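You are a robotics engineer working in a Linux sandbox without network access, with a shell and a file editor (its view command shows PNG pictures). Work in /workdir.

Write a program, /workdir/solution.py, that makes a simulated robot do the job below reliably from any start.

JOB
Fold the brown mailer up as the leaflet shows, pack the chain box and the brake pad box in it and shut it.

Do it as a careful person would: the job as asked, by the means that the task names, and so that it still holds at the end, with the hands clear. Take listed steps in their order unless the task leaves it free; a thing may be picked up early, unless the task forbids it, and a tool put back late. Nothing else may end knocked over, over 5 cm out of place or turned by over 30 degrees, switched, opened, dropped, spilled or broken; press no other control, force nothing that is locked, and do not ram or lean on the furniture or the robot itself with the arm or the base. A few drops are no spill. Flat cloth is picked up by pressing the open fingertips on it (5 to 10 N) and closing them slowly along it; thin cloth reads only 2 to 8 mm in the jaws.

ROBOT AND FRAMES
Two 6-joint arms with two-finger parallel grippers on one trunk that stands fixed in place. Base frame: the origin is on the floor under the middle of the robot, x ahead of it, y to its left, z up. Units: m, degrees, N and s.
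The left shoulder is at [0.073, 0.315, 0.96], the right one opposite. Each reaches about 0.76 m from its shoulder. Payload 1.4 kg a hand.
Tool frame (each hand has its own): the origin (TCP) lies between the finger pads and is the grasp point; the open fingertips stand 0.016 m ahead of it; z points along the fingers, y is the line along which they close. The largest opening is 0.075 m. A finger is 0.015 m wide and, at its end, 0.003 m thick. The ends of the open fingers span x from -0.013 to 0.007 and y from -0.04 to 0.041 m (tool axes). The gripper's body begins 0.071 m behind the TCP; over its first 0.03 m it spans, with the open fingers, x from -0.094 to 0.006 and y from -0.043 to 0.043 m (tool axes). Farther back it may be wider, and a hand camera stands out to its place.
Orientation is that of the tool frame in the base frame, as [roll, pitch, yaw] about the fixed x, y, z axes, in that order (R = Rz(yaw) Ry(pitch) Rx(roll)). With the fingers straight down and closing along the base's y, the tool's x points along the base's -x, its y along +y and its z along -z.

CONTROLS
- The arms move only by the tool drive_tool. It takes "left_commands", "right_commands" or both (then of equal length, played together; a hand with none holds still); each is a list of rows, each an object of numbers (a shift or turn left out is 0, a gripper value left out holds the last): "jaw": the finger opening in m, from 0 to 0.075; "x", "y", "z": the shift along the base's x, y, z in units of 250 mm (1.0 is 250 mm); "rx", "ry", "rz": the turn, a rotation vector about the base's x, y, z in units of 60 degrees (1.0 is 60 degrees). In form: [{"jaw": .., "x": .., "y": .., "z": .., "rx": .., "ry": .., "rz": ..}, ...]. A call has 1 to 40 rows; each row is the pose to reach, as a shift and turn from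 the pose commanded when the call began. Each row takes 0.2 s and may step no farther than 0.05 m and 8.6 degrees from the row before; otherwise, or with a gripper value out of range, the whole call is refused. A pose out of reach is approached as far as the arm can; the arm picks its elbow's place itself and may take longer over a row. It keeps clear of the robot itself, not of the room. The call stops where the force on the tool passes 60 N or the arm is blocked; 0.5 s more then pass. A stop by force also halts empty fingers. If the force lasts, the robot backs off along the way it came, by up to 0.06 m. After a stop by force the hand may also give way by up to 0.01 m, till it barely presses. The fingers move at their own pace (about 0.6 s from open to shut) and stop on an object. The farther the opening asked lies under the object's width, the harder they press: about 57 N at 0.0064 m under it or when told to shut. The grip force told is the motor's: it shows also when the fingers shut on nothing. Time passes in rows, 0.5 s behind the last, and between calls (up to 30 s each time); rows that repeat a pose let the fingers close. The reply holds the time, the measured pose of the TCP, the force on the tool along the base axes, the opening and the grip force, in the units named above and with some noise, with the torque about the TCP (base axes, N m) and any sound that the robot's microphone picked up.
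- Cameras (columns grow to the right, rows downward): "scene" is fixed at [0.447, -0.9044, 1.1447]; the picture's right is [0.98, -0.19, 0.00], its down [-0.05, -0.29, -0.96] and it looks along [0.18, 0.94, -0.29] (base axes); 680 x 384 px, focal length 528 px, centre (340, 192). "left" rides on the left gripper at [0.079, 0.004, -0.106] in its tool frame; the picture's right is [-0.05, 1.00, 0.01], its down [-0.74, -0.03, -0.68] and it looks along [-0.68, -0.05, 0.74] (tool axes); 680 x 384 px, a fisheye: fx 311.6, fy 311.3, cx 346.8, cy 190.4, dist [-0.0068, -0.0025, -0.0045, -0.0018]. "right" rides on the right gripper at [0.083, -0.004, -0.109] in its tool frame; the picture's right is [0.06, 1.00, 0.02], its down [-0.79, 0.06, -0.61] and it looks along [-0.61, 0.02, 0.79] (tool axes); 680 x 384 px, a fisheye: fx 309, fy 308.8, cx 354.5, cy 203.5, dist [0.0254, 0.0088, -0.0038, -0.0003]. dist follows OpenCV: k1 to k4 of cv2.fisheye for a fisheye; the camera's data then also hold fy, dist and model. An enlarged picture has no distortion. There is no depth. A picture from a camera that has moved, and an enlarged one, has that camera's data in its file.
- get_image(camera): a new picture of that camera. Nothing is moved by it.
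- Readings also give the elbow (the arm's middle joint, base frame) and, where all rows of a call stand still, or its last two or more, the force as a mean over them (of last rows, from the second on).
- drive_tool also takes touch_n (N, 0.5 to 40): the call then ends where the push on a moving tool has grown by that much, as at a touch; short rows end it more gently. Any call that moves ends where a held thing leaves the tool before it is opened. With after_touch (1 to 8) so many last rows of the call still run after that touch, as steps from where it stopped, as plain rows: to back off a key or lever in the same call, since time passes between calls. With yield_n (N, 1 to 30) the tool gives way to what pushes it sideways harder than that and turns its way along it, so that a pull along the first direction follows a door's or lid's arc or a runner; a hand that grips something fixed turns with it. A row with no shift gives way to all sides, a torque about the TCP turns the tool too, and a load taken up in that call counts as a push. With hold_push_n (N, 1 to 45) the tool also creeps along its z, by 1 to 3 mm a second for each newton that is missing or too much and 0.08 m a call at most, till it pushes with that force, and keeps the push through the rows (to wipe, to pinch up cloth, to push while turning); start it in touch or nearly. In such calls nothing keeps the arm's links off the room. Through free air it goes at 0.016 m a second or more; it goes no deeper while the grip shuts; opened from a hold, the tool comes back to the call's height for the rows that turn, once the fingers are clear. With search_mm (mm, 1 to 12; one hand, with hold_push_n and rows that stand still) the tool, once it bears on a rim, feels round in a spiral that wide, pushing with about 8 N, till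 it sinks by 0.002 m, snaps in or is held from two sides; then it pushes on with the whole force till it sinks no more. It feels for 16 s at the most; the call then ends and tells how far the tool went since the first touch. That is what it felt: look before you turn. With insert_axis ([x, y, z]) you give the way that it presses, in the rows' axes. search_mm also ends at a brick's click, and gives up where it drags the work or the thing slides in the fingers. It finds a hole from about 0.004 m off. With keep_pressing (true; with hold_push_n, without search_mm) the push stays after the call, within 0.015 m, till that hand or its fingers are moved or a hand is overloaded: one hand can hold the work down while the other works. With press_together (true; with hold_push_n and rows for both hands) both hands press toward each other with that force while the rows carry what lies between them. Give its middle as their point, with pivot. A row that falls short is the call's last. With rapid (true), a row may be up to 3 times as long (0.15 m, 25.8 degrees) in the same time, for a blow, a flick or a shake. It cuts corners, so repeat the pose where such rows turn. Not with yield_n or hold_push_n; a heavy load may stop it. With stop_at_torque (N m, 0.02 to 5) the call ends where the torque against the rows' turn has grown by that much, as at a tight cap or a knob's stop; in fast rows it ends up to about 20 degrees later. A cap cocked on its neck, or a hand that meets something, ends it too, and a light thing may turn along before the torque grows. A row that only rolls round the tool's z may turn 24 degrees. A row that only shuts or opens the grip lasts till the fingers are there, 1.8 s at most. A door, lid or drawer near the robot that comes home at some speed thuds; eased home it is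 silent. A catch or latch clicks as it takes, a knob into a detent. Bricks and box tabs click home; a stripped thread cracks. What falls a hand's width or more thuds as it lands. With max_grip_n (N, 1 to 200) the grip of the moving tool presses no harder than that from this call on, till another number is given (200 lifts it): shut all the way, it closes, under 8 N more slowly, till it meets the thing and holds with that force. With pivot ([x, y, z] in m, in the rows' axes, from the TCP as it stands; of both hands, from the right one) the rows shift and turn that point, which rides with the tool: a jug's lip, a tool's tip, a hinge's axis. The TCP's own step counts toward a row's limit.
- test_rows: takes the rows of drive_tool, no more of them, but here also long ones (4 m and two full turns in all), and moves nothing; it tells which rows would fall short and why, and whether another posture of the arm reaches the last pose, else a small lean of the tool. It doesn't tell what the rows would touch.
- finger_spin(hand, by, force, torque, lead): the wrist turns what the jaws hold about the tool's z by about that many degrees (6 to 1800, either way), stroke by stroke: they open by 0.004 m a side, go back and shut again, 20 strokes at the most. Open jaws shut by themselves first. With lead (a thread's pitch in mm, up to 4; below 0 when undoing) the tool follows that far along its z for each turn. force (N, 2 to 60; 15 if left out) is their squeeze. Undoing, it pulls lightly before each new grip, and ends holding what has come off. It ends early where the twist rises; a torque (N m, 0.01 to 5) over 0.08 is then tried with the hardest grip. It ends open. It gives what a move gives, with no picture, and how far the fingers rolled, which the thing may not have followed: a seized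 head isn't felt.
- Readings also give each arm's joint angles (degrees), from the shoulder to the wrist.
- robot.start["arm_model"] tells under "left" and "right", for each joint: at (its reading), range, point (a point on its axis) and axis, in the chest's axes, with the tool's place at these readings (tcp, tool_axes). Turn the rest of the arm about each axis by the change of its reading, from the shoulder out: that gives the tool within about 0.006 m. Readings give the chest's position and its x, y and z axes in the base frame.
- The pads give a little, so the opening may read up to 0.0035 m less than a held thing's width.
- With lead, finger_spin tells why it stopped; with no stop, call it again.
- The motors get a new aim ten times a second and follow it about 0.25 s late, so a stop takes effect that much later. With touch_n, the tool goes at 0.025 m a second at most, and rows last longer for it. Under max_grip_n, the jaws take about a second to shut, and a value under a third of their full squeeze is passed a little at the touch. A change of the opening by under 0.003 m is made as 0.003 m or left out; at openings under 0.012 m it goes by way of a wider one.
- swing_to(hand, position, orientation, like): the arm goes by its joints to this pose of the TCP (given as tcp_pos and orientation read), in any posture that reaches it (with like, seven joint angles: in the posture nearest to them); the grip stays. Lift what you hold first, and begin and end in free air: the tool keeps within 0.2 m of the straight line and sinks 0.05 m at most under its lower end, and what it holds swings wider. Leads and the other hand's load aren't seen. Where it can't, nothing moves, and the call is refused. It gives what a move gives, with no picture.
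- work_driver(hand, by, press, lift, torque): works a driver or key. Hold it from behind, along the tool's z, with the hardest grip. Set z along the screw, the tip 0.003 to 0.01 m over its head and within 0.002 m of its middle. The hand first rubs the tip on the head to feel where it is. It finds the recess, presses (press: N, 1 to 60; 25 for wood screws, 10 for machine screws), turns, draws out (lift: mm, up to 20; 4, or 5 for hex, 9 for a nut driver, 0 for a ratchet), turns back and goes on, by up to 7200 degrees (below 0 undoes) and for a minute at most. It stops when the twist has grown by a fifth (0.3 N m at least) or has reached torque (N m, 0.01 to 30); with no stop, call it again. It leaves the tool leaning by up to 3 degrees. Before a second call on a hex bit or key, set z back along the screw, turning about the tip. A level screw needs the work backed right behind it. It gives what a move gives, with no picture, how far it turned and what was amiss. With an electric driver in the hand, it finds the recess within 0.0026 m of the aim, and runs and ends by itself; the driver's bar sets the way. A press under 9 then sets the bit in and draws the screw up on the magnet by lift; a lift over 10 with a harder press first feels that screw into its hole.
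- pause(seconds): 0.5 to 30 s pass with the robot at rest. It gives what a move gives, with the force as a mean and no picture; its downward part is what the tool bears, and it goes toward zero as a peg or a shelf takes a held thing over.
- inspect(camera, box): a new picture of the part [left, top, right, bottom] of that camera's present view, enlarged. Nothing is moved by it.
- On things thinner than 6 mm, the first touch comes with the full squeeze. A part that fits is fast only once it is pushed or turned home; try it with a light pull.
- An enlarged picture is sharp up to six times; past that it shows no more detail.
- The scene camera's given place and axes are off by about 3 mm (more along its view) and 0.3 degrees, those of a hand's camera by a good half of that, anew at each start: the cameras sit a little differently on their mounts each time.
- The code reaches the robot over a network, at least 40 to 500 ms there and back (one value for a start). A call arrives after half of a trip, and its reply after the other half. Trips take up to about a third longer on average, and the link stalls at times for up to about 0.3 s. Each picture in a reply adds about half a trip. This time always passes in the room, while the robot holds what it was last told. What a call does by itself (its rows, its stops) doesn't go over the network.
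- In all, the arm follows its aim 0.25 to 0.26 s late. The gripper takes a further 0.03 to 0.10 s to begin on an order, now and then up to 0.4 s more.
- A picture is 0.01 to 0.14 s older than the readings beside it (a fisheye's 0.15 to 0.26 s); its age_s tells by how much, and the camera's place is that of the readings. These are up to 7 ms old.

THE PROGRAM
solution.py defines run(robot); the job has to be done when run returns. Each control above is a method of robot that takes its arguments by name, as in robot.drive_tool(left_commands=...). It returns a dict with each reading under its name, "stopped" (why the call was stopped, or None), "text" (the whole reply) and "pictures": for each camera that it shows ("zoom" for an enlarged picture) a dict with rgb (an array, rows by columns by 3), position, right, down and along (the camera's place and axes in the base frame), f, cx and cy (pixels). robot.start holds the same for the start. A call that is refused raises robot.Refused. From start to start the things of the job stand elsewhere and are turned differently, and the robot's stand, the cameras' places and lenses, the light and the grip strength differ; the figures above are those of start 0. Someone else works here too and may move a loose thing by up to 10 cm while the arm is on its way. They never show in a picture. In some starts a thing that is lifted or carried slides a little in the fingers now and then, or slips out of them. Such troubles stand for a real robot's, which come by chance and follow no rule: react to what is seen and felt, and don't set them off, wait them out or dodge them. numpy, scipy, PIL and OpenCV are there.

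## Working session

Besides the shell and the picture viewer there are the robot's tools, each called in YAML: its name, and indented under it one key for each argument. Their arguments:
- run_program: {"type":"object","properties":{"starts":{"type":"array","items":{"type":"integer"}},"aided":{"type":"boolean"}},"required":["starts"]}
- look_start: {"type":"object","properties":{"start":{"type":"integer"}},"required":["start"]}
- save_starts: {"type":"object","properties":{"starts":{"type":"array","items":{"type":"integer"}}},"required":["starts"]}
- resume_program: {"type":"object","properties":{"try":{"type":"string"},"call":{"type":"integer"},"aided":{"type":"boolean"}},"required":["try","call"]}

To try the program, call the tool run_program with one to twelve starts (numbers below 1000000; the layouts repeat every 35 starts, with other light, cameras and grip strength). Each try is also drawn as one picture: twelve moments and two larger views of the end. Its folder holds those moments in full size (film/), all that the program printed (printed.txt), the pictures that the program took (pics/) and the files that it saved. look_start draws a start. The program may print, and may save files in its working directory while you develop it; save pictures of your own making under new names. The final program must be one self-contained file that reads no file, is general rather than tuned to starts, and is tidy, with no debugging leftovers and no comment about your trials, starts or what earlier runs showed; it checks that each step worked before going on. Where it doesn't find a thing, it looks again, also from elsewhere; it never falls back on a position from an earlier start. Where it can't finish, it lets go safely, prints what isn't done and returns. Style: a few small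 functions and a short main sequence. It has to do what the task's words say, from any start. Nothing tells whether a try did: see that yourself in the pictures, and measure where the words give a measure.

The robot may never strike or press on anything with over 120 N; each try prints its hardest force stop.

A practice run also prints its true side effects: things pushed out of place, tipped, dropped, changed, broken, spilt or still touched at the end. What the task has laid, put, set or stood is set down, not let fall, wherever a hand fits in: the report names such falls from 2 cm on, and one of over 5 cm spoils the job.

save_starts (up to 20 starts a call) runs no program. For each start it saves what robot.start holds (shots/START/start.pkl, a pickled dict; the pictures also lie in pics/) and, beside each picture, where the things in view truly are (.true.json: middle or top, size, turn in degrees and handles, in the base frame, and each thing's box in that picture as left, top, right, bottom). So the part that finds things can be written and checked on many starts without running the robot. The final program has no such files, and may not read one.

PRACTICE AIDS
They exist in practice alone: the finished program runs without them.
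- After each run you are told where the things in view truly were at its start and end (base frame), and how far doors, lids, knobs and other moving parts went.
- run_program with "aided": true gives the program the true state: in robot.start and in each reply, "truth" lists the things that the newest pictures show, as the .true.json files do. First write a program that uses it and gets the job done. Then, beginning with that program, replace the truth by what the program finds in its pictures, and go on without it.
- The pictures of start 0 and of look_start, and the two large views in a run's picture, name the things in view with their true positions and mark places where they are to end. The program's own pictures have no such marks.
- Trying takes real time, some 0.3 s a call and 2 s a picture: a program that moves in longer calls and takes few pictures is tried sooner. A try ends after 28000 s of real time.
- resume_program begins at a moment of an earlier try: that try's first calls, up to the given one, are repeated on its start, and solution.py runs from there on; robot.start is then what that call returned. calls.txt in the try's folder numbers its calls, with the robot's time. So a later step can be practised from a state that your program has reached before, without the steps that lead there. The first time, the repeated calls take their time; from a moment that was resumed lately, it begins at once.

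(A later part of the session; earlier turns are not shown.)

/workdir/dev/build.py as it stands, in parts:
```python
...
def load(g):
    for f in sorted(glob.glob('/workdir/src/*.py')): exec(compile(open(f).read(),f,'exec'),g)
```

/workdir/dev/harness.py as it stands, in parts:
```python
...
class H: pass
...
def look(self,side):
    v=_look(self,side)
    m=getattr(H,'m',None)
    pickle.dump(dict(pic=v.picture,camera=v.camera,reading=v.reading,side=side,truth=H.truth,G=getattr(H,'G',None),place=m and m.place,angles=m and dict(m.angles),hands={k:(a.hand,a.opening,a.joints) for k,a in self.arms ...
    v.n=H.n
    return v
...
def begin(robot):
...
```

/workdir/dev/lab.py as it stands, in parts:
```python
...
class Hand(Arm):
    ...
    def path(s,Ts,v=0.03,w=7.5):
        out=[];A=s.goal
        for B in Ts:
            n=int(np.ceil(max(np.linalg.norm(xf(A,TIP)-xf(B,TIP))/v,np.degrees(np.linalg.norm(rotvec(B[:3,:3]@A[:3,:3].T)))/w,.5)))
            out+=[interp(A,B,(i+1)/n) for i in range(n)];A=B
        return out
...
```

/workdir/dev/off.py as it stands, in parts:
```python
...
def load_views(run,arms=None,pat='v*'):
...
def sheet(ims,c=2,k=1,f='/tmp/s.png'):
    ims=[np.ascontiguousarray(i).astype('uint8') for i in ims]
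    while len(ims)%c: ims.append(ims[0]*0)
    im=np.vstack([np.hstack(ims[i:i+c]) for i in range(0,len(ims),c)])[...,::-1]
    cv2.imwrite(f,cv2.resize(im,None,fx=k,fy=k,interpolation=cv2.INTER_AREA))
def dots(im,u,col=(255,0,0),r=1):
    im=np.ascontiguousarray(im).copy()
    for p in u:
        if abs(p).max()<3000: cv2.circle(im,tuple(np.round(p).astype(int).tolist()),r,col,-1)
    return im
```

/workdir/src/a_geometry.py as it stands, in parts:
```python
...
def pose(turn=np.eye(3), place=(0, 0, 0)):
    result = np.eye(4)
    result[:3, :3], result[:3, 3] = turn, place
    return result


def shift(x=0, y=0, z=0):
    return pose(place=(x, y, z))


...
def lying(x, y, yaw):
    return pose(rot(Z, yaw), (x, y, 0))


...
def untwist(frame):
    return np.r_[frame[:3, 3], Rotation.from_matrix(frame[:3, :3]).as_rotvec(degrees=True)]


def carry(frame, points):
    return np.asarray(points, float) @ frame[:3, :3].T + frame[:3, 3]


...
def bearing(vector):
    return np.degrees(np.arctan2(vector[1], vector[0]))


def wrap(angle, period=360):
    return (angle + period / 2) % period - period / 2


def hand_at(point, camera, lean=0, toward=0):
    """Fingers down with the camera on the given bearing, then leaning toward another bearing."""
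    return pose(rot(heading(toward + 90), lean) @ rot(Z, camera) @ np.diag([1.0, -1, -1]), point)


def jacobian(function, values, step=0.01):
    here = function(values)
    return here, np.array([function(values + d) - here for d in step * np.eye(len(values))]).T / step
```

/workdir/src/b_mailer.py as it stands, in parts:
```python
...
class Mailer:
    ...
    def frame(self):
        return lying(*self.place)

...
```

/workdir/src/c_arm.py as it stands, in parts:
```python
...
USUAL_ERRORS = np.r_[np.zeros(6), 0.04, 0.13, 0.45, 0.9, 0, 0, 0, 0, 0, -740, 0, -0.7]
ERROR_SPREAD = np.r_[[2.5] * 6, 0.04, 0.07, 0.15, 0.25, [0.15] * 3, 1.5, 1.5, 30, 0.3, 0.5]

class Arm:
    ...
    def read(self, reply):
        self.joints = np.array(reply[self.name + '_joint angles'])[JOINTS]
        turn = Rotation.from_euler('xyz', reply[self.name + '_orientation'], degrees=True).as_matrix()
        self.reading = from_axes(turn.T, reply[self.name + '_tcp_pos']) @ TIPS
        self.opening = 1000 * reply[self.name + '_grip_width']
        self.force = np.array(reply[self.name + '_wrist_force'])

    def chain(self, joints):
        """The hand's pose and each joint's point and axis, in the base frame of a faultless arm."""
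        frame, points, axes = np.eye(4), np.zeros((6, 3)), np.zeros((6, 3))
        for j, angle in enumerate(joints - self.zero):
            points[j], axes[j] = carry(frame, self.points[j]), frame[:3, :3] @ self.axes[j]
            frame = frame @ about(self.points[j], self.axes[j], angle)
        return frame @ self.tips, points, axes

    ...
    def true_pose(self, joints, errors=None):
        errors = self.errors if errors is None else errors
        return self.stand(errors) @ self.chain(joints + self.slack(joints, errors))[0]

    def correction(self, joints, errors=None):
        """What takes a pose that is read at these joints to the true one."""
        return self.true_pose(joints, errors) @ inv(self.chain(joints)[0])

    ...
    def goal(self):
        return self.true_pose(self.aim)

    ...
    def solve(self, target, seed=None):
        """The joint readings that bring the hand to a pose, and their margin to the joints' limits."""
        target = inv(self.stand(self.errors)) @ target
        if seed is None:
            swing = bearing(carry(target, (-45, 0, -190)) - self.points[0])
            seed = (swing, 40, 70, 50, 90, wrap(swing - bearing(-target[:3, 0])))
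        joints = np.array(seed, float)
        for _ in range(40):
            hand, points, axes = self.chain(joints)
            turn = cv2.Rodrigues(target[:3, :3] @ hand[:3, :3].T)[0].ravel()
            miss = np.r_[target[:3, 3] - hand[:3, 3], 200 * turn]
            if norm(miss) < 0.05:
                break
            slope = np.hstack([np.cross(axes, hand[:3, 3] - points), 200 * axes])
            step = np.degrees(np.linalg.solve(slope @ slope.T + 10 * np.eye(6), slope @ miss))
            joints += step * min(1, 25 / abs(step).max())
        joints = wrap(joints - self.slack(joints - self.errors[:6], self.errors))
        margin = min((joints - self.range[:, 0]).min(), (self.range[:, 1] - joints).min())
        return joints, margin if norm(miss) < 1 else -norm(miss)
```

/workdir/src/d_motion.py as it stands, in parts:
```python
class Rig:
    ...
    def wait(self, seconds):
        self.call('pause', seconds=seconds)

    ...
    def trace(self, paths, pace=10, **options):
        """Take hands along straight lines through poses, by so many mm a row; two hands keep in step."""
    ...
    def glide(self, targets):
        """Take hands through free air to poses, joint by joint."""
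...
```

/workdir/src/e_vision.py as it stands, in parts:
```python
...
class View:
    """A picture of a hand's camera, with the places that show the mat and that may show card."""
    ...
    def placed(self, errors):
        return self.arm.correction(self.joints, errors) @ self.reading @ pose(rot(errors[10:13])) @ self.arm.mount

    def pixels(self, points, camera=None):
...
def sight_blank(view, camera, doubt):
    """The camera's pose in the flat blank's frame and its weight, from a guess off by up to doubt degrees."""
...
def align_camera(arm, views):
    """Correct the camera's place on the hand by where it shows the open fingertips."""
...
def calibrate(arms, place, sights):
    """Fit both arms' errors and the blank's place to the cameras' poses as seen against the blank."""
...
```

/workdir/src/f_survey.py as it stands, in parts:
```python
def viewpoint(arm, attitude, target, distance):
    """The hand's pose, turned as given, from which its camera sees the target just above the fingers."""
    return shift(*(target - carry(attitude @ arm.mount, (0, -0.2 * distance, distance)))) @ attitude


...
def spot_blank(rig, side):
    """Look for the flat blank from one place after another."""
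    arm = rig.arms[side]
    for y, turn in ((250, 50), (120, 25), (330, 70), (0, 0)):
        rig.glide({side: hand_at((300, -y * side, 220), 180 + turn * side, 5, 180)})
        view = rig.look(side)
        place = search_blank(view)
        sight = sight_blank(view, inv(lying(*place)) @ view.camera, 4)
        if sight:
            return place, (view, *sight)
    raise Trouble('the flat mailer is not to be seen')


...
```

View /tmp/s.png

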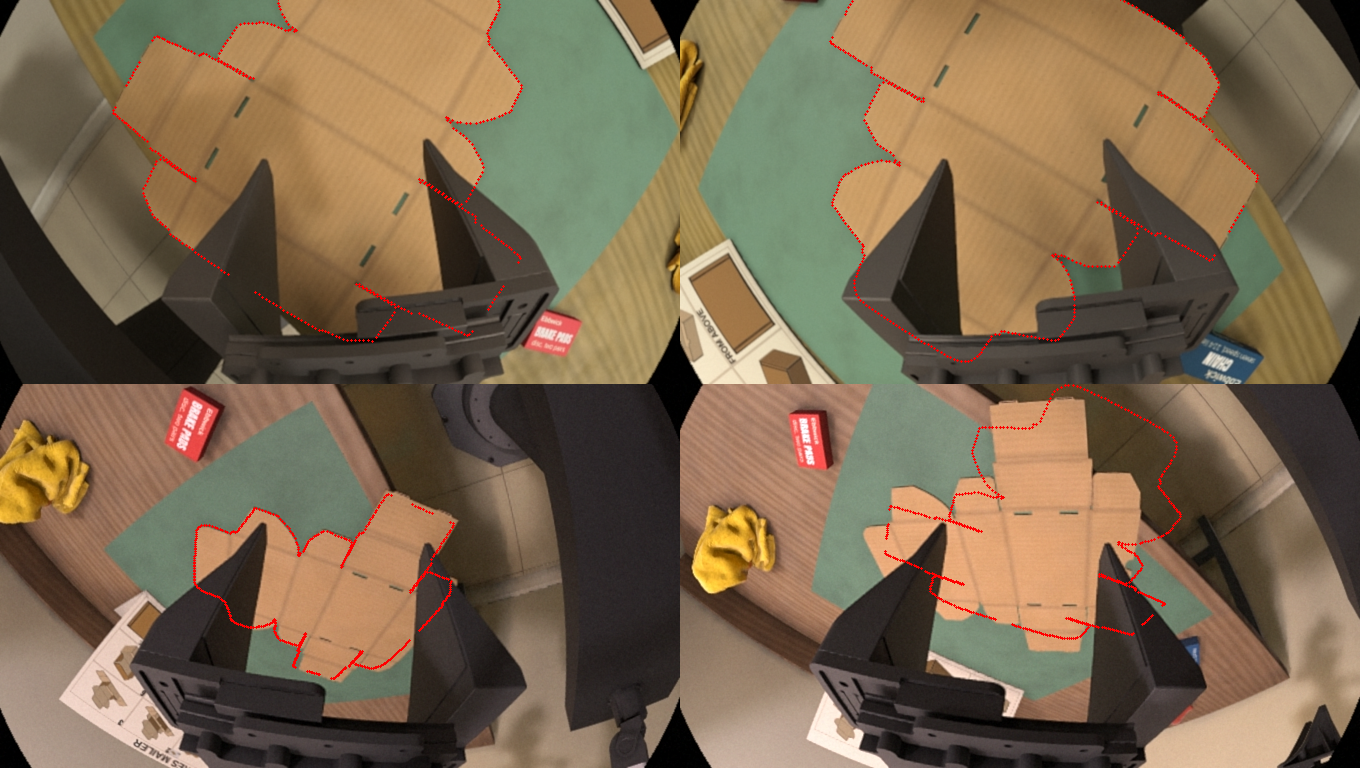

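```bash
cd /workdir && cat > /tmp/t5.py <<'E'
import sys;sys.path.insert(0,'/workdir/dev')
from off import *
for run,p0,drop in (('013_start11',[381.6,14.7,-76.9],[36]),('013_start24',[466.2,27.9,-89.7],[]),('013_start30',[324.5,118.6,-49.9],[])):
    arms,V=load_views(run);S=[];place=np.array(p0)
    for i,v in enumerate(V):
        v.camera=v.placed(v.arm.errors);n=sum(x[0].arm is v.arm for x in S)
        o=sight_blank(v,inv(lying(*place))@v.camera,7)
        if o is None: print('miss',v.n);continue
        S.append((v,*o));place=calibrate(arms,place,S)
    for a in arms.values(): align_camera(a,[v for v in V if v.arm is a])
    T=list(S)
    while 1:
        place=calibrate(arms,place,T);R=[norm(w@untwist(inv(lying(*place)@c)@v.placed(v.arm.errors))) for v,c,w in T]
        if max(R)<6: break
        T.pop(int(np.argmax(R)))
    print(run,len(S),len(T),np.round(R,1))
    for v,c,w in S:
        e=untwist(inv(lying(*place)@c)@v.placed(v.arm.errors))
        if norm(w@e)>6:
            a=v.arm;h=a.true_pose(v.joints);q,_=a.solve(lying(*place)@c@inv(v.placed(a.errors))@h,v.joints);print(v.n,v.joints.round(),e,q-v.joints,v.picture['age_s'])
    for a in arms.values(): print(a.errors)
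print(arms[LEFT].axes,arms[LEFT].zero)
E
python /tmp/t5.py; sed -n 28,42p runs/013_start11/calls.txt
```

```text
013_start11 22 20 [2.6 2.6 1.9 1.9 2.7 2.1 2.3 2.7 2.1 1.8 2.  2.7 3.  2.1 1.5 2.6 2.5 3.4 2.8 3.6]
30 [ 44.  53.  49.  76. 100.  18.] [ 5.03  4.2   4.2   0.27  0.44 -0.32] [ 0.86 -1.82  3.23 -1.55 -0.16  0.3 ] 0.19
36 [20. 60. 47. 80. 61. 63.] [-6.44 19.8   3.32 -0.48  0.24 -1.49] [ 1.9  -4.37  8.39 -4.05 -0.42  0.31] 0.188
[  -3.7    -0.32   -0.05    5.9    -1.32    0.84    0.06    0.08    0.47    0.84   -0.05   -0.07   -0.03    0.24   -0.06 -749.22    0.23   -0.64]
[   3.22    0.19   -0.15   -2.4     0.57    2.9     0.04    0.11    0.45    0.82   -0.12   -0.09    0.08   -0.24    0.06 -741.25    0.02   -0.83]
miss 12
013_start24 23 22 [2.4 2.  2.7 2.5 1.1 2.7 3.3 3.6 2.2 2.3 1.8 3.5 2.3 3.7 2.  2.  4.  1.9 2.6 2.6 2.  2.3]
21 [ 22.  62.  30.  76.  75. -92.] [ 7.43 -2.76 -6.28  0.24  0.36  0.17] [ 0.55 -4.7   9.5  -4.47 -0.1   0.34] 0.22
[  -2.85    0.02   -0.1     3.13   -0.42    0.33    0.05    0.11    0.51    0.88    0.1    -0.06   -0.24    0.2    -1.26 -751.31   -0.04   -0.9 ]
[   3.11    0.02    0.1    -4.26    0.54   -1.36    0.05    0.05    0.3     0.88   -0.14    0.02   -0.22   -0.2     1.26 -746.37   -0.06   -0.86]
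miss 43
013_start30 22 20 [3.4 1.8 2.1 3.3 1.6 2.5 1.6 2.5 3.2 1.  2.1 2.4 1.5 1.2 2.6 2.1 1.6 3.3 1.4 1.4]
49 [ 49.  52.  34.  79.  79. -87.] [-9.02  3.5   1.44  0.37  0.57 -0.86] [-0.53 -3.35  6.58 -3.08 -0.45  0.49] 0.174
70 [39. 51. 52. 64. 59. 44.] [ 2.53  0.74  1.6  -0.17  0.13 -0.37] [-0.22 -0.97  1.94 -0.76 -0.21  0.09] 0.182
[   0.18   -0.17    0.11    2.5    -1.06   -1.23    0.04    0.09    0.52    0.96   -0.04   -0.04   -0.06   -0.01   -1.17 -751.38    0.23   -0.62]
[   0.32    1.23    0.29    4.13    2.03   -1.03    0.02    0.06    0.47    0.98    0.07   -0.19    0.02    0.01    1.17 -749.47   -0.45   -1.55]
[[ 0.    0.   -1.  ]
 [ 0.12  0.99  0.  ]
 [ 0.12  0.99  0.  ]
 [ 0.12  0.99  0.  ]
 [ 0.99 -0.12  0.  ]
 [-0.   -0.    1.  ]] [ 6.94  1.88 92.9  85.12 90.21  6.92]
28 40.8 s drive_tool
29 42.1 s pause
30 42.4 s get_image
31 45.6 s drive_tool
32 46.8 s pause
33 47.1 s get_image
34 49.3 s drive_tool
35 50.5 s pause
36 50.8 s get_image
37 52.6 s drive_tool
38 53.8 s pause
39 54.1 s get_image
40 57.8 s drive_tool
41 59.5 s drive_tool
42 60.8 s pause
```

```bash
cd /workdir && cat > /tmp/t6.py <<'E'
import sys;sys.path.insert(0,'/workdir/dev')
from off import *
for run in ('013_start11','013_start24','013_start30'):
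    arms,V=load_views(run)
    for v in V:
        e=untwist(inv(v.arm.chain(v.joints)[0])@v.reading)
        if v.joints[2]<60: print(run,v.n,v.joints.round(),e,v.reading[:3,3],v.arm.chain(v.joints)[1][2])
E
python /tmp/t6.py
```

```text
013_start11 24 [ 62.  60.  48.  77. 127. -66.] [-0.5  -0.36 -0.03  0.14 -0.2   0.09] [407.64 -42.16 883.56] [ 178.14   81.49 1092.46]
013_start11 30 [ 44.  53.  49.  76. 100.  18.] [-0.04  0.27  0.39  0.08  0.03  0.03] [396.79   3.98 867.28] [ 227.01  139.83 1118.21]
013_start11 36 [20. 60. 47. 80. 61. 63.] [-0.51  0.08  0.09 -0.   -0.11 -0.05] [445.51  31.76 865.6 ] [ 295.45  216.61 1090.06]
013_start11 64 [17. 59. 52. 81. 53. 63.] [-0.29 -0.64 -0.13  0.09 -0.04  0.13] [432.02 -35.5  877.33] [ 294.98 -226.84 1096.47]
013_start24 21 [ 22.  62.  30.  76.  75. -92.] [ 0.17 -0.38 -0.29  0.15  0.18 -0.02] [571.29  88.66 874.66] [ 294.92  203.96 1082.27]
013_start24 27 [ 50.  51.  50.  66. 122. -76.] [ 0.1  -0.11 -0.14  0.13  0.16 -0.03] [494.24  -2.29 931.22] [ 206.45  127.59 1124.67]
013_start24 61 [ 30.  45.  50.  78.  89. -75.] [-0.51 -0.48 -0.2   0.16 -0.05 -0.02] [ 493.11 -102.08  928.87] [ 239.67 -198.19 1146.71]
013_start24 70 [14. 52. 53. 72. 56. 72.] [-0.42 -0.01 -0.13  0.08  0.16  0.02] [488.96 -53.81 911.77] [ 282.35 -245.31 1121.11]
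013_start24 76 [ 41.  56.  40.  79. 103.  90.] [ 0.28 -0.23  0.24  0.14  0.08 -0.06] [443.05  36.97 878.8 ] [ 240.92 -143.06 1106.51]
013_start30 49 [ 49.  52.  34.  79.  79. -87.] [-0.02  0.32  0.63 -0.06  0.1  -0.09] [418.39  92.11 944.57] [ 210.39 -128.73 1122.53]
013_start30 61 [ 68.  51.  42.  74. 107. -25.] [-0.55 -0.02  0.59  0.02  0.08 -0.05] [306.37 129.17 928.4 ] [ 143.14  -90.87 1126.13]
013_start30 70 [39. 51. 52. 64. 59. 44.] [-0.19  0.45  0.09 -0.02 -0.02 -0.13] [367.01 101.96 910.15] [ 236.08 -158.88 1125.41]
```

View /workdir/runs/013_start11/film.png

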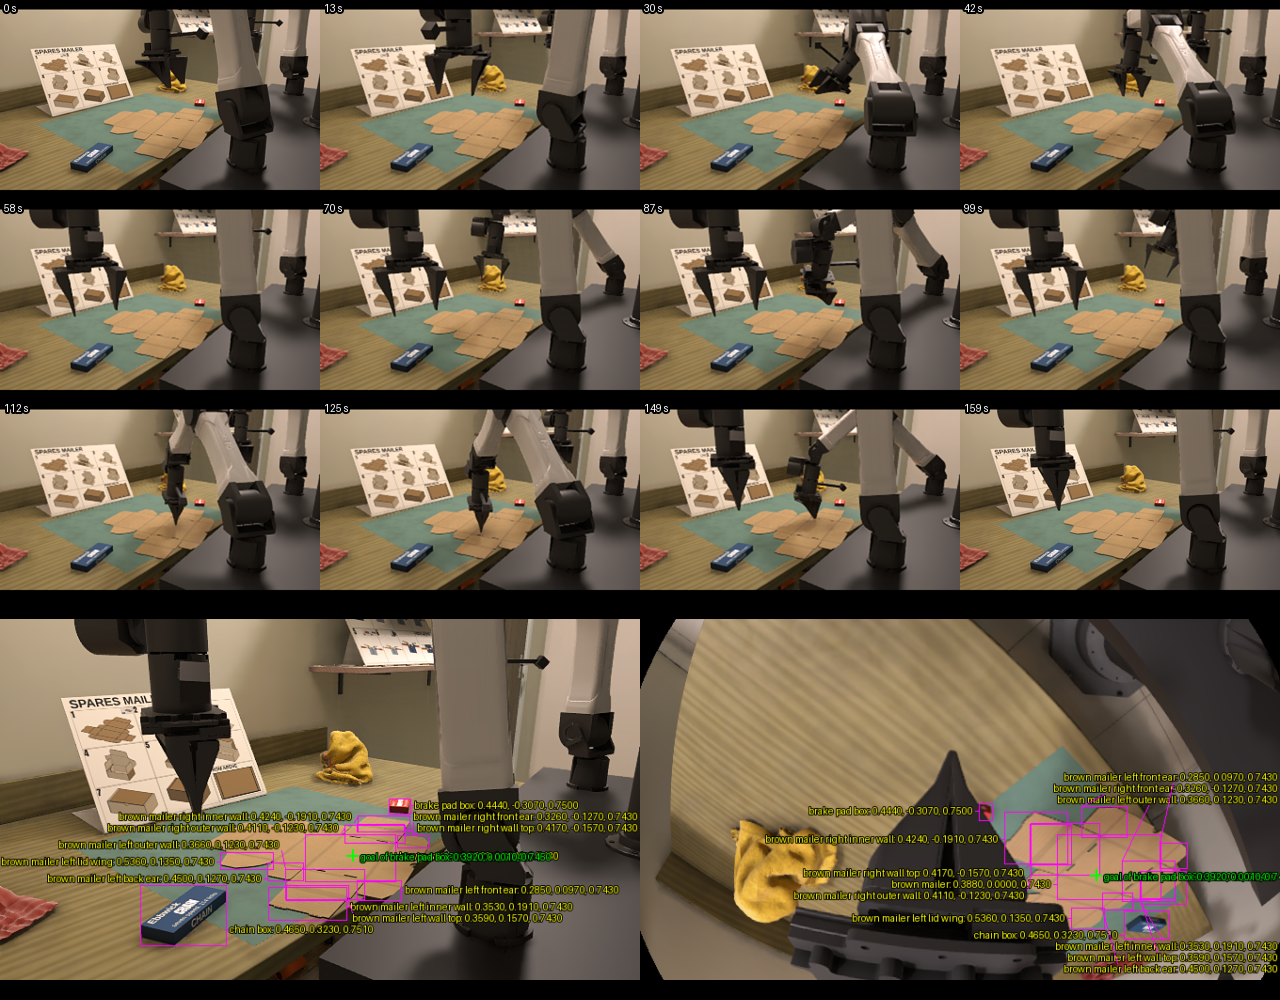

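```bash
cd /workdir && cat > /tmp/t6.py <<'E'
import sys;sys.path.insert(0,'/workdir/dev')
from off import *
np.set_printoptions(precision=1)
for run,p0 in (('013_start11',[388,0,-79.6]),('013_start24',[466,10,-92.5])):
    arms,V=load_views(run);z0={'11':741.7,'24':747.3}[run[-2:]]
    for v in V:
        o=sight_blank(v,inv(lying(*p0))@v.camera,7)
        if o is None: continue
        T=shift(z=z0)@lying(*p0)@o[0]@inv(v.arm.mount)@inv(TIPS);R=v.reading@inv(TIPS)
        d=(T-R)[:3,3];r=untwist(T@inv(R))[3:]
        if v.arm.side==LEFT or run[-1]=='1':print(v.n,v.joints.round(),d,norm(d).round(1),r,norm(r).round(1))
E
python /tmp/t6.py
```

```text
6 [ 18.  -2. 107.  70.  91. -32.] [-0.7  4.  -3.8] 5.6 [0.7 5.8 1.2] 6.0
9 [37. 12. 92. 72. 92. 12.] [ 3.9 12.2 -3.4] 13.3 [2.8 5.1 1.3] 6.0
12 [  3.  -8. 112.  70.  90. -67.] [-2.4 -3.7 -7. ] 8.2 [-1.   5.6  1.4] 5.9
15 [ 49.   8. 142. -16. 105. -98.] [ 12.1  14.1 -26.3] 32.2 [3.8 4.9 0.1] 6.2
18 [ 34.  25.  87.  49.  89. -89.] [  1.2  15.3 -15.1] 21.6 [2.7 5.7 1. ] 6.4
21 [  5. -12. 145.   9.  61. -89.] [  1.2  -0.2 -20.8] 20.8 [-0.7  6.4  0.5] 6.5
24 [ 62.  60.  48.  77. 127. -66.] [14.4 20.2 -9.1] 26.4 [4.7 3.4 1.4] 5.9
27 [ -4.  39.  82.  75.  49. -24.] [ 7.3 -2.1  6.3] 9.9 [-1.   5.9  1.6] 6.2
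30 [ 44.  53.  49.  76. 100.  18.] [-1.1 14.1 -4. ] 14.7 [3.5 4.9 0.9] 6.1
33 [  6.  22. 124.  19.  42.  45.] [ 9.5  2.7 -3.3] 10.5 [-0.2  6.7  1. ] 6.8
36 [20. 60. 47. 80. 61. 63.] [-10.6  -1.5  -0.3] 10.7 [ 1.5  6.5 -0.1] 6.6
39 [32. 26. 76. 66. 76. 87.] [ 5.6 13.5 -9.8] 17.6 [2.7 5.9 1.1] 6.6
43 [ 18.  -2. 107.  70.  91. -32.] [-2.2  5.6 -0. ] 6.0 [ 0.5 -2.3 -2.9] 3.7
46 [  -1.   18.  116.   31.   49. -109.] [-6.3 -0.7  2.2] 6.7 [-0.2 -0.2 -2.3] 2.3
49 [ 26.  41.  64.  70.  79. -88.] [-6.3  1.7  0.6] 6.5 [ 0.1 -1.6 -2.9] 3.4
52 [ 22.   1. 118.  40.  80. -60.] [-5.1  3.6  2.9] 6.8 [ 0.9 -1.3 -2.8] 3.2
55 [ 48.   8. 130.  12. 108. -41.] [-6.9  5.3  2.7] 9.1 [ 2.4 -1.5 -2.6] 3.8
58 [ -0.  40.  79.  80.  49. -26.] [-0.7  1.  -2.1] 2.5 [-1.3 -0.7 -1.9] 2.4
61 [ 52.  48.  65.  71. 114.   4.] [-4.6  7.8 -3.5] 9.7 [ 2.  -2.8 -2.6] 4.3
64 [17. 59. 52. 81. 53. 63.] [ 2.  -0.2 -5.7] 6.1 [-1.2 -1.  -2.3] 2.8
67 [ 13.  17. 134.   3.  45.  83.] [ 0.8 -0.4  2.6] 2.8 [ 0.1  0.  -2.1] 2.2
70 [ 37.   5. 110.  42.  78. 100.] [2.  1.3 2.5] 3.5 [ 0.8 -1.1 -3.1] 3.4
6 [ 18.  -2. 107.  70.  91. -32.] [-0.2  2.7 -3.2] 4.2 [0.4 3.4 0.4] 3.5
9 [37. 12. 91. 72. 92. 12.] [ 1.6  7.1 -3.7] 8.1 [1.7 2.7 0.4] 3.2
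15 [48. 29. 68. 79. 93. 48.] [ 3.8  9.8 -5.4] 11.8 [2.5 2.2 0.4] 3.3
18 [  10.   22.  107.   18.   62. -107.] [ -0.6   0.9 -13. ] 13.1 [0.4 4.  0.1] 4.0
21 [ 22.  62.  30.  76.  75. -92.] [-11.6   3.5 -10.7] 16.2 [1.3 4.1 0.1] 4.3
24 [ 56.  23. 114.   8. 132. -90.] [  8.3   8.5 -12.6] 17.3 [ 2.9  2.2 -0. ] 3.7
27 [ 50.  51.  50.  66. 122. -76.] [ 4.4  8.9 -9.2] 13.5 [2.8 2.5 0.2] 3.8
30 [ 36.  -3. 156. -31. 102. -74.] [  6.2   3.9 -16.3] 17.9 [ 1.7  3.1 -0.3] 3.6
33 [ 35.  21.  87.  46. 102. -71.] [  1.1   8.  -11.4] 14.0 [1.5 3.2 0.3] 3.5
36 [ -4.  46.  70.  77.  46. -16.] [ 3.6 -3.6  2.1] 5.5 [-0.5  3.3  0.3] 3.4
39 [33. 29. 82. 52. 84. 71.] [ 1.7  6.9 -8.5] 11.1 [1.9 2.9 0.4] 3.5
42 [ 16.  13. 146. -28.  55. 105.] [  7.4   1.4 -11.8] 14.0 [0.6 3.7 0. ] 3.8
```

```bash
cd /workdir && cat > /tmp/t7.py <<'E'
import sys;sys.path.insert(0,'/workdir/dev')
from off import *
from scipy.optimize import least_squares
np.set_printoptions(precision=1)
data={}
for run,p0,z0 in (('013_start11',[388,0,-79.6],741.7),('013_start24',[466,10,-92.5],747.3),('013_start30',[339,120,-49.3],747.7)):
    arms,V=load_views(run)
    if run[-2:]=='24':
        s,log=pickle.load(open(f'/workdir/runs/006_start24/log.pkl','rb'))
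        for side,r,pic,T in log: a=arms[LEFT if side=='left' else RIGHT];a.read(r);V.append(View(pic,a))
    for a in arms.values():
        S=[(v,sight_blank(v,inv(lying(*p0))@v.camera,7)) for v in V if v.arm is a];S=[(v,*o) for v,o in S if o]
        align_camera(a,[x[0] for x in S])
        data[run,a.side]=(a,[(v.joints,v.reading,shift(z=z0)@lying(*p0)@c,w) for v,c,w in S])
for st,p0,z0 in ((27,[391,82,-97],743.5),(1,[404,-23,-88],741.5)):
    s,log=pickle.load(open(f'/workdir/runs/006_start{st}/log.pkl','rb'));arms={k:Arm(s,k) for k in (LEFT,RIGHT)};V=[]
    for side,r,pic,T in log: a=arms[LEFT if side=='left' else RIGHT];a.read(r);V.append(View(pic,a))
    for a in arms.values():
        S=[(v,sight_blank(v,inv(lying(*p0))@v.camera,5)) for v in V if v.arm is a];S=[(v,*o) for v,o in S if o]
        align_camera(a,[x[0] for x in S])
        data[st,a.side]=(a,[(v.joints,v.reading,shift(z=z0)@lying(*p0)@c,w) for v,c,w in S])
pickle.dump(data,open('/tmp/cal.pkl','wb'))
E
python /tmp/t7.py; cat > /tmp/t8.py <<'E'
import sys;sys.path.insert(0,'/workdir/dev')
from off import *
from scipy.optimize import least_squares
np.set_printoptions(precision=1)
data=pickle.load(open('/tmp/cal.pkl','rb'))
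U=USUAL_ERRORS.copy();U[15]=0;Sp=ERROR_SPREAD.copy();Sp[13:16]=30
for k,(a,S) in data.items():
    cam=lambda e,q,R:a.correction(q,e)@R@pose(rot(e[10:13]))@a.mount
    G=[s for s in S if s[0][2]>62]
    f=lambda e:np.r_[np.concatenate([w@untwist(inv(c)@cam(e,q,R)) for q,R,c,w in G]),(e-U)/Sp]
    e=U.copy()
    for _ in range(3): r,J=jacobian(f,e);e-=np.linalg.lstsq(J,r,rcond=None)[0]
    print(k,len(G),e,f(e).std().round(2));a.errors=e
    for q,R,c,w in S:
        if q[2]<62:
            h=a.true_pose(q);q2,_=a.solve(c@inv(cam(e,q,R))@h,q);q3,_=a.solve(shift(*-e[13:16])@h,q)
            if k[0] in('013_start11','013_start24','013_start30'): print('   ',q.round(),'deficit',q2-q,'full',q3-q)
E
python /tmp/t8.py
```

```text
('013_start11', -1) 9 [-0.5 -0.3 -0.1  5.9 -1.3  0.8  0.1  0.1  0.5  0.9 -0.1 -0.1 -0.1 25.1 -1.1 -7.3  0.2 -0.6] 0.87
    [ 62.  60.  48.  77. 127. -66.] deficit [ 0.  -0.8  1.7 -1.   0.2  0. ] full [ 2.6 -3.9  5.8 -0.1 -0.5  3.1]
    [ 44.  53.  49.  76. 100.  18.] deficit [ 0.9 -1.8  3.2 -1.5 -0.1  0.3] full [ 2.  -6.1  9.4 -2.9 -0.2  2.1]
    [20. 60. 47. 80. 61. 63.] deficit [ 1.9 -4.4  8.4 -4.  -0.4  0.3] full [ 0.9 -8.4 14.2 -6.2 -0.2  1. ]
('013_start11', 1) 9 [ 0.1  0.1 -0.1 -2.4  0.6  2.9  0.   0.1  0.5  0.9 -0.1 -0.1  0.  -8.3  0.3  0.4  0.  -0.8] 0.92
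    [17. 59. 52. 81. 53. 63.] deficit [-0.3 -0.2  0.7 -0.5 -0.2 -0.2] full [-0.3  3.  -5.6  2.9  0.1 -0.4]
('013_start24', -1) 32 [ 0.1 -0.1  0.1  3.1 -0.4  0.3  0.1  0.1  0.5  1.1  0.2 -0.  -0.3 16.2  0.5 -3.6 -0.  -0.9] 1.3
    [ 22.  62.  30.  76.  75. -92.] deficit [ 0.6 -5.2 10.5 -5.2 -0.2  0.4] full [ 0.8 -7.7 13.8 -6.3  0.1  0.8]
    [ 50.  51.  50.  66. 122. -76.] deficit [ 0.2 -0.2  0.5 -0.2  0.2 -0. ] full [ 1.5 -3.   4.5 -0.5  0.2  1.8]
    [ 19.  39.  53.  71.  74. -83.] deficit [-0.2 -2.   3.7 -2.2 -0.1  0.1] full [ 0.8 -4.6  6.7 -2.3  0.2  0.8]
    [14. 45. 61. 85. 64. -0.] deficit [-0.2 -0.3  0.8 -0.8 -0.1 -0.2] full [ 0.6 -4.5  6.9 -2.6 -0.1  0.6]
('013_start24', 1) 26 [  0.1  -0.    0.4  -4.3   0.5  -1.5   0.    0.    0.2   0.9  -0.1  -0.   -0.1 -15.6   3.8   1.3  -0.1  -0.7] 1.19
    [ 30.  45.  50.  78.  89. -75.] deficit [-0.1 -0.6  1.4 -0.8 -0.   0.1] full [-1.3  4.5 -7.8  3.2 -0.2 -1.3]
    [14. 52. 53. 72. 56. 72.] deficit [-0.1  0.1  0.1 -0.2 -0.1 -0.2] full [ -0.8   5.7 -10.3   5.2  -0.1  -1. ]
    [ 41.  56.  40.  79. 103.  90.] deficit [ 0.  -0.6  1.3 -0.8  0.2  0. ] full [-1.5  5.  -9.3  3.9 -0.2 -1.5]
    [24. 66. 33. 70. 68. 24.] deficit [ 0.   4.5 -7.8  3.8 -0.1 -0.4] full [-1.   1.2 -1.6  0.4 -0.2 -0.9]
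    [ 15.  46.  54.  77.  65. -50.] deficit [-0.1 -0.4  0.9 -0.6 -0.1 -0.1] full [-0.9  5.3 -9.2  4.3 -0.1 -1. ]
    [32. 41. 54. 71. 82. 19.] deficit [-0.3 -0.2  0.6 -0.4 -0.1 -0.2] full [-1.4  3.9 -6.5  2.7 -0.4 -1.3]
    [25. 40. 61. 68. 78. 31.] deficit [-0.2 -0.2  0.4 -0.3  0.  -0.1] full [-1.2  4.  -6.5  2.7 -0.3 -1.2]
    [ 19.  54.  49.  69.  67. -84.] deficit [-0.1 -0.1  0.6 -0.5 -0.  -0. ] full [ -1.    6.  -11.    5.4  -0.2  -1. ]
    [30. 35. 57. 76. 91.  7.] deficit [-0.1 -0.3  0.8 -0.7 -0.  -0.1] full [-1.4  3.7 -5.7  2.  -0.4 -1.4]
('013_start30', -1) 10 [-0.6 -0.2  0.1  2.5 -1.1 -1.3  0.   0.1  0.5  1.  -0.  -0.  -0.1 12.7 -2.3 -3.6  0.2 -0.6] 0.88
('013_start30', 1) 9 [ 1.1  1.2  0.3  4.   2.  -1.1  0.   0.1  0.5  1.   0.1 -0.2  0.  20.7  0.5 -1.2 -0.5 -1.5] 0.84
    [ 49.  52.  34.  79.  79. -87.] deficit [-0.5 -3.4  6.6 -3.1 -0.4  0.5] full [ 1.9 -6.4 11.2 -5.1  0.3  1.9]
    [ 68.  51.  42.  74. 107. -25.] deficit [-0.1 -0.3  0.5 -0.1 -0.1 -0.1] full [ 2.3 -2.6  4.3 -0.9  0.3  2.4]
    [39. 51. 52. 64. 59. 44.] deficit [-0.2 -1.   2.  -0.8 -0.2  0.1] full [ 1.6 -5.4  9.4 -4.8  0.2  1.8]
(27, -1) 24 [ 0.3 -0.1 -0.  -0.2  1.3  1.9  0.1  0.1  0.4  0.9  0.2 -0.2  0.1  0.2 -1.3 -1.3 -0.  -0.7] 1.19
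(27, 1) 19 [ 0.2  0.7 -0.4  1.4  0.5  1.3  0.   0.1  0.2  1.1  0.1 -0.   0.2  6.8  0.1 -2.7 -0.  -1.3] 1.21
(1, -1) 24 [ 0.  -0.1 -0.1  0.9 -0.6 -0.5  0.   0.1  0.4  0.9 -0.2 -0.1 -0.1  7.6 -0.1 -1.7  0.1 -0.8] 1.3
(1, 1) 24 [ 0.4  0.4 -1.1  1.9  1.3 -1.7  0.   0.2  0.5  1.2 -0.  -0.1  0.4  7.3  2.2 -1.8  0.2 -0.5] 1.1
```

```bash
cd /workdir && python - <<'E'
s=open('src/c_arm.py').read()
s=s.replace("ERROR_SPREAD = np.r_[[2.5] * 6, 0.04, 0.07, 0.15, 0.25, [0.15] * 3, 1.5, 1.5, 30, 0.3, 0.5]","ERROR_SPREAD = np.r_[0.4, 0.6, 0.6, 3, 2, 2, 0.04, 0.06, 0.15, 0.2, [0.15] * 3, 15, 3, 20, 0.3, 0.4]")
s=s.replace("""            seed = (swing, 40, 70, 50, 90, wrap(swing - bearing(-target[:3, 0])))
""","""            seed = (self.side * swing, 40, 70, 50, 90, self.side * wrap(swing - bearing(-target[:3, 0])))
""")
open('src/c_arm.py','w').write(s)
s=open('src/f_survey.py').read()
s=s.replace("(0, -0.2 * distance, distance)","(0, -0.3 * distance, distance)")
s=s.replace("""((250, 50), (120, 25), (330, 70), (0, 0)):
        rig.glide({side: hand_at((300, -y * side, 220), 180 + turn * side, 5, 180)})""","""((80, 0), (200, 40), (-20, 0), (120, 80)):
        rig.glide({side: hand_at((400, -y * side, 260), 180 + turn * side, 20, 180 + turn * side)})""")
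open('src/f_survey.py','w').write(s)
E
cat > solution.py <<'E'
import sys;sys.path.insert(0,'/workdir/dev')
from harness import *
def run(robot):
    rig,m=begin(robot)
    a=rig.arms[LEFT];a.errors=np.array([-0.5,-0.3,-0.1,5.9,-1.3,0.8,0.06,0.08,0.47,0.87,-0.05,-0.07,-0.05,25.1,-1.1,-749,0.23,-0.64]);m.place=np.array([388,0,-79.6])
    def see():
        v=rig.look(LEFT);o=sight_blank(v,inv(m.frame)@v.camera,3)
        print(H.t,v.joints,(m.frame@o[0]-v.camera)[:3,3] if o else None,(a.reading-a.order)[:3,3])
    for q in ((6,22,124,19,42,45),(20,60,47,80,61,63),(6,22,124,19,42,45),(25,40,70,70,75,0),(25,45,60,75,75,0),(25,52,50,75,75,0),(25,58,40,75,75,0),(25,64,30,75,75,0)):
        rig.glide({LEFT:a.true_pose(np.array(q,float))});see();see()
        if q[2] in(47,30): rig.wait(5);see();rig.wait(10);see()
E
```

```text
(no output)
```

resume_program:
  try: "013_start11"
  call: 72
  aided: true

```text
start 11: the program ran to its end; ended at 185 s after 52 calls; force stops 0; side effects: none; picture: runs/014_start11/film.png
truly, at the start (base frame, m): brown mailer middle [0.388, 0.0, 0.743], turned -80.0 degrees; chain box middle [0.465, 0.323, 0.751], turned -77.0 degrees; brown mailer inside top [0.392, 0.001, 0.745], turned -80.0 degrees; brake pad box middle [0.444, -0.307, 0.75], turned -68.0 degrees; brown mailer left front ear middle [0.285, 0.097, 0.743], turned to -0.0 degrees (shut 90.0, open 0.0); brown mailer left wall top middle [0.359, 0.157, 0.743], turned to 0.0 degrees (shut 90.0, open 0.0); brown mailer left outer wall middle [0.366, 0.123, 0.743], turned to -0.0 degrees (shut 90.0, open 0.0); brown mailer left inner wall middle [0.353, 0.191, 0.743], turned to 0.0 degrees (shut 90.0, open 0.0); brown mailer left back ear middle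 [0.45, 0.127, 0.743], turned to 0.0 degrees (shut 90.0, open 0.0); brown mailer front wall middle [0.305, -0.015, 0.743], turned to 0.0 degrees (shut 90.0, open 0.0); brown mailer back wall middle [0.473, 0.016, 0.743], turned to -0.0 degrees (shut 90.0, open 0.0); brown mailer left lid wing middle [0.536, 0.135, 0.743], turned to 0.0 degrees (shut 90.0, open 0.0); brown mailer right front ear middle [0.326, -0.127, 0.743], turned to -0.0 degrees (shut 90.0, open 0.0); brown mailer lid middle [0.555, 0.031, 0.743], turned to -0.0 degrees (shut 90.0, open 0.0); brown mailer right outer wall middle [0.411, -0.123, 0.743], turned to -0.0 degrees (shut 90.0, open 0.0); brown mailer right back ear middle [0.492, -0.096, 0.743], turned to 0.0 degrees (shut 90.0, open 0.0)
truly, at the end (base frame, m): brown mailer middle [0.388, 0.0, 0.743], turned -80.0 degrees; chain box middle [0.465, 0.323, 0.751], turned -77.0 degrees; brown mailer inside top [0.392, 0.001, 0.745], turned -80.0 degrees; brake pad box middle [0.444, -0.307, 0.75], turned -68.0 degrees; brown mailer back wall middle [0.473, 0.016, 0.743], turned to -0.0 degrees (shut 90.0, open 0.0); brown mailer lid middle [0.555, 0.031, 0.743], turned to -0.0 degrees (shut 90.0, open 0.0); brown mailer left back ear middle [0.45, 0.127, 0.743], turned to 0.0 degrees (shut 90.0, open 0.0); brown mailer left lid wing middle [0.536, 0.135, 0.743], turned to 0.0 degrees (shut 90.0, open 0.0); brown mailer left outer wall middle [0.366, 0.123, 0.743], turned to -0.0 degrees (shut 90.0, open 0.0); brown mailer right back ear middle [0.492, -0.096, 0.743], turned to 0.0 degrees (shut 90.0, open 0.0); brown mailer right lid wing middle [0.574, -0.072, 0.743], turned to 0.0 degrees (shut 90.0, open 0.0); brown mailer tuck flap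 middle [0.634, 0.046, 0.743], turned to -0.0 degrees (shut 90.0, open 0.0); brown mailer left wall top middle [0.359, 0.157, 0.743], turned to 0.0 degrees (shut 90.0, open 0.0); brown mailer right outer wall middle [0.411, -0.123, 0.743], turned to -0.0 degrees (shut 90.0, open 0.0); brown mailer front wall middle [0.305, -0.015, 0.743], turned to 0.0 degrees (shut 90.0, open 0.0); brown mailer left inner wall middle [0.353, 0.191, 0.743], turned to 0.0 degrees (shut 90.0, open 0.0)
truly, parts that move: brown mailer left front ear turns from 90 (shut) to 0 (open) degrees: -0 at the start, -0 to -0 on the way, -0 at the end; brown mailer left wall top turns from 90 (shut) to 0 (open) degrees: 0 at the start, 0 to 0 on the way, 0 at the end; brown mailer left outer wall turns from 90 (shut) to 0 (open) degrees: -0 at the start, -0 to -0 on the way, -0 at the end; brown mailer left inner wall turns from 90 (shut) to 0 (open) degrees: 0 at the start, 0 to 0 on the way, 0 at the end; brown mailer left back ear turns from 90 (shut) to 0 (open) degrees: 0 at the start, 0 to 0 on the way, 0 at the end; brown mailer front wall turns from 90 (shut) to 0 (open) degrees: 0 at the start, 0 to 0 on the way, 0 at the end; brown mailer back wall turns from 90 (shut) to 0 (open) degrees: -0 at the start, -0 to -0 on the way, -0 at the end; brown mailer left lid wing turns from 90 (shut) to 0 (open) degrees: 0 at the start, 0 to 0 on the way, 0 at the end
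resume mismatch 0.0
109.9 [  6.   21.6 124.3  18.8  42.3  45.1] [0.7 0.6 0.4] [-0.2  0.7  0.2]
111.6 [  6.   21.6 124.3  18.8  42.3  45.1] [0.5 0.5 0.5] [-0.2  0.7  0.2]
115.2 [20.  59.4 47.9 79.6 60.8 62.8] [-18.2  -6.5   0.4] [-1.3 -0.3  1.1]
116.8 [20.  59.4 47.9 79.6 60.8 62.8] [-18.1  -6.3   0.4] [-1.3 -0.3  1.1]
124.2 [20.  59.4 47.9 79.6 60.8 62.8] [-18.2  -6.5   0.4] [-1.3 -0.3  1.1]
136.6 [20.  59.4 47.9 79.6 60.8 62.8] [-18.2  -6.6   0.4] [-1.3 -0.3  1.1]
140.0 [  6.   22.2 124.1  19.   42.1  45.3] [ 0.7  0.6 -0.3] [-0.7  0.3 -1.5]
141.7 [  6.   22.2 124.1  19.   42.1  45.3] [ 0.8  0.6 -0.2] [-0.7  0.3 -1.5]
145.9 [24.9 39.7 70.5 69.8 74.6  0.1] [-1.1  0.9 -1.3] [-0.9  0.2  0.5]
147.6 [24.9 39.7 70.5 69.8 74.6  0.1] [-1.2  0.8 -1.2] [-0.9  0.2  0.5]
150.2 [24.8 44.8 60.2 75.  74.7 -0.2] [-5.7 -0.5 -1.2] [-0.3  0.5  0.7]
151.9 [24.8 44.8 60.2 75.  74.7 -0.2] [-5.6 -0.6 -1.1] [-0.3  0.5  0.7]
154.5 [24.9 51.8 50.2 74.9 75.  -0.1] [-12.2  -3.7  -0.7] [0.  0.7 0.8]
156.2 [24.9 51.8 50.2 74.9 75.  -0.1] [-12.2  -3.7  -0.7] [0.  0.7 0.8]
158.8 [24.9 57.5 40.8 74.6 74.9 -0.3] [-18.2  -6.8   0. ] [0.1 0.7 0.9]
160.5 [24.9 57.5 40.8 74.6 74.9 -0.3] [-18.2  -6.7  -0. ] [0.1 0.7 0.9]
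163.1 [24.9 63.3 31.2 74.3 75.   0. ] [-24.7  -9.7   0.1] [0.2 0.6 0.4]
164.7 [24.9 63.3 31.2 74.3 75.   0. ] [-24.7  -9.5  -0. ] [0.2 0.6 0.4]
172.1 [24.9 63.3 31.2 74.3 75.   0. ] [-24.8  -9.6   0. ] [0.2 0.6 0.4]
184.5 [24.9 63.3 31.2 74.3 75.   0. ] [-24.7  -9.6   0.1] [0.2 0.6 0.3]
```

```bash
cd /workdir && ls runs/014_start11/film && cat > /tmp/t9.py <<'E'
import sys;sys.path.insert(0,'/workdir/dev')
from off import *
fs=sorted(glob.glob('/workdir/runs/014_start11/film/*.png'))
ims=[cv2.imread(f)[:384,:680,::-1] for f in (fs[0],fs[-1])]
ims=[cv2.resize(i,(680,384)) for i in ims]
arms,V=load_views('014_start11');M=lying(388,0,-79.6)
for v in (V[8],V[-1]):
    v.camera=v.d['camera'];o=sight_blank(v,inv(M)@v.camera,3)
    ims.append(dots(dots(v.picture['rgb'],v.pixels(BLANK_EDGE+3*Z,o[0])),v.pixels(carry(M,BLANK_EDGE+3*Z)),(0,0,255)))
for v in V[::2]:
    v.camera=v.d['camera'];o=sight_blank(v,inv(M)@v.camera,3);D=M@o[0]@inv(v.camera);print(v.joints,v.camera[:3,3],untwist(D),carry(D,(60,300,200))-(60,300,200))
sheet(ims)
E
python /tmp/t9.py
```

```text
00_0s.png
01_13s.png
02_30s.png
03_42s.png
04_65s.png
05_75s.png
06_93s.png
07_104s.png
08_124s.png
09_145s.png
10_171s.png
11_185s.png
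[  6.   21.6 124.3  18.8  42.3  45.1] [292.34 178.97 224.7 ] [ 0.52 -0.22  1.25 -0.03  0.14  0.13] [0.33 0.01 0.96]
[20.  59.4 47.9 79.6 60.8 62.8] [440.33  40.89 275.21] [-20.01   2.44   2.03  -0.26   0.2   -1.33] [-12.37   1.88   0.44]
[20.  59.4 47.9 79.6 60.8 62.8] [440.33  40.89 275.21] [-20.02   2.48   2.19  -0.27   0.21  -1.34] [-12.29   1.92   0.56]
[  6.   22.2 124.1  19.   42.1  45.3] [293.45 178.54 224.23] [ 0.25 -0.32  1.   -0.15  0.16  0.07] [0.46 0.28 0.04]
[24.9 39.7 70.5 69.8 74.6  0.1] [353.11 165.98 268.3 ] [ 0.68 -0.45 -2.83 -0.25 -0.37  0.03] [-0.77  0.43 -3.73]
[24.8 44.8 60.2 75.  74.7 -0.2] [370.52 158.63 274.7 ] [-5.42 -0.06 -1.79 -0.28 -0.22 -0.28] [-4.72  0.61 -3.01]
[24.9 51.8 50.2 74.9 75.  -0.1] [396.   147.05 256.71] [-14.13   0.9   -0.2   -0.34  -0.06  -0.88] [-9.72  1.14 -1.95]
[24.9 57.5 40.8 74.6 74.9 -0.3] [417.46 137.78 242.2 ] [-22.31   2.45   2.01  -0.18   0.22  -1.36] [-14.44   1.55   0.84]
[24.9 63.3 31.2 74.3 75.   0. ] [436.29 128.58 226.85] [-29.97   3.22   3.32  -0.23   0.35  -1.8 ] [-19.33   1.97   1.71]
[24.9 63.3 31.2 74.3 75.   0. ] [436.29 128.58 226.85] [-29.97   3.34   3.19  -0.25   0.34  -1.82] [-19.3    2.14   1.49]
```

View /tmp/s.png

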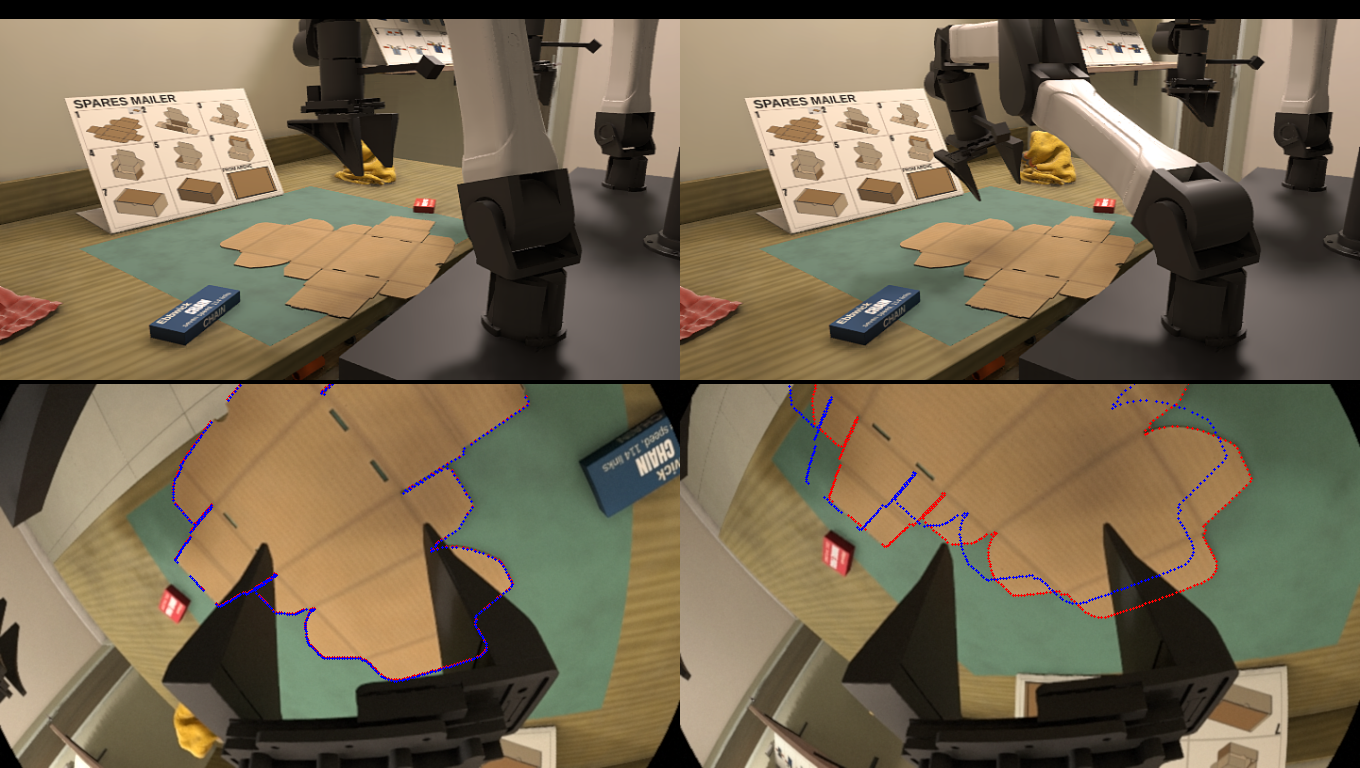

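```bash
cd /workdir && cat > solution.py <<'E'
import sys;sys.path.insert(0,'/workdir/dev')
from harness import *
def run(robot):
    rig,m=begin(robot)
    a=rig.arms[LEFT];a.errors=np.array([-0.5,-0.3,-0.1,5.9,-1.3,0.8,0.06,0.08,0.47,0.87,-0.05,-0.07,-0.05,25.1,-1.1,-749,0.23,-0.64]);m.place=np.array([388,0,-79.6])
    rng=np.random.default_rng(1);out=[]
    while len(out)<60:
        q=rng.uniform((0,30,35,-20,45,-100),(65,72,115,84,135,100));T=a.true_pose(q);C=T@a.mount;d=C[:3,:3]@[0,-.3,1]
        if d[2]>-.3: continue
        hit=C[:3,3]-d*C[2,3]/d[2];parts=carry(T,[(0,0,0),(100,0,-130),(-45,0,-190),(-94,0,-90)])
        if norm(hit[:2]-(440,0))>110 or parts[:,2].min()<70 or parts[:,0].min()<230 or parts[:,0].max()>600 or parts[:,1].min()<-150: continue
        try:
            rig.trace({LEFT:[shift(z=max(1,130-a.goal[2,3]))@a.goal]},40);rig.glide({LEFT:T})
        except Trouble:
            rig.glide({LEFT:T})
        v=rig.look(LEFT);o=sight_blank(v,inv(m.frame)@v.camera,3)
        if o: out.append((v.joints,a.hand,m.frame@o[0]@inv(v.camera),a.force))
    pickle.dump(out,open('sweep.pkl','wb'))
E
```

```text
(no output)
```

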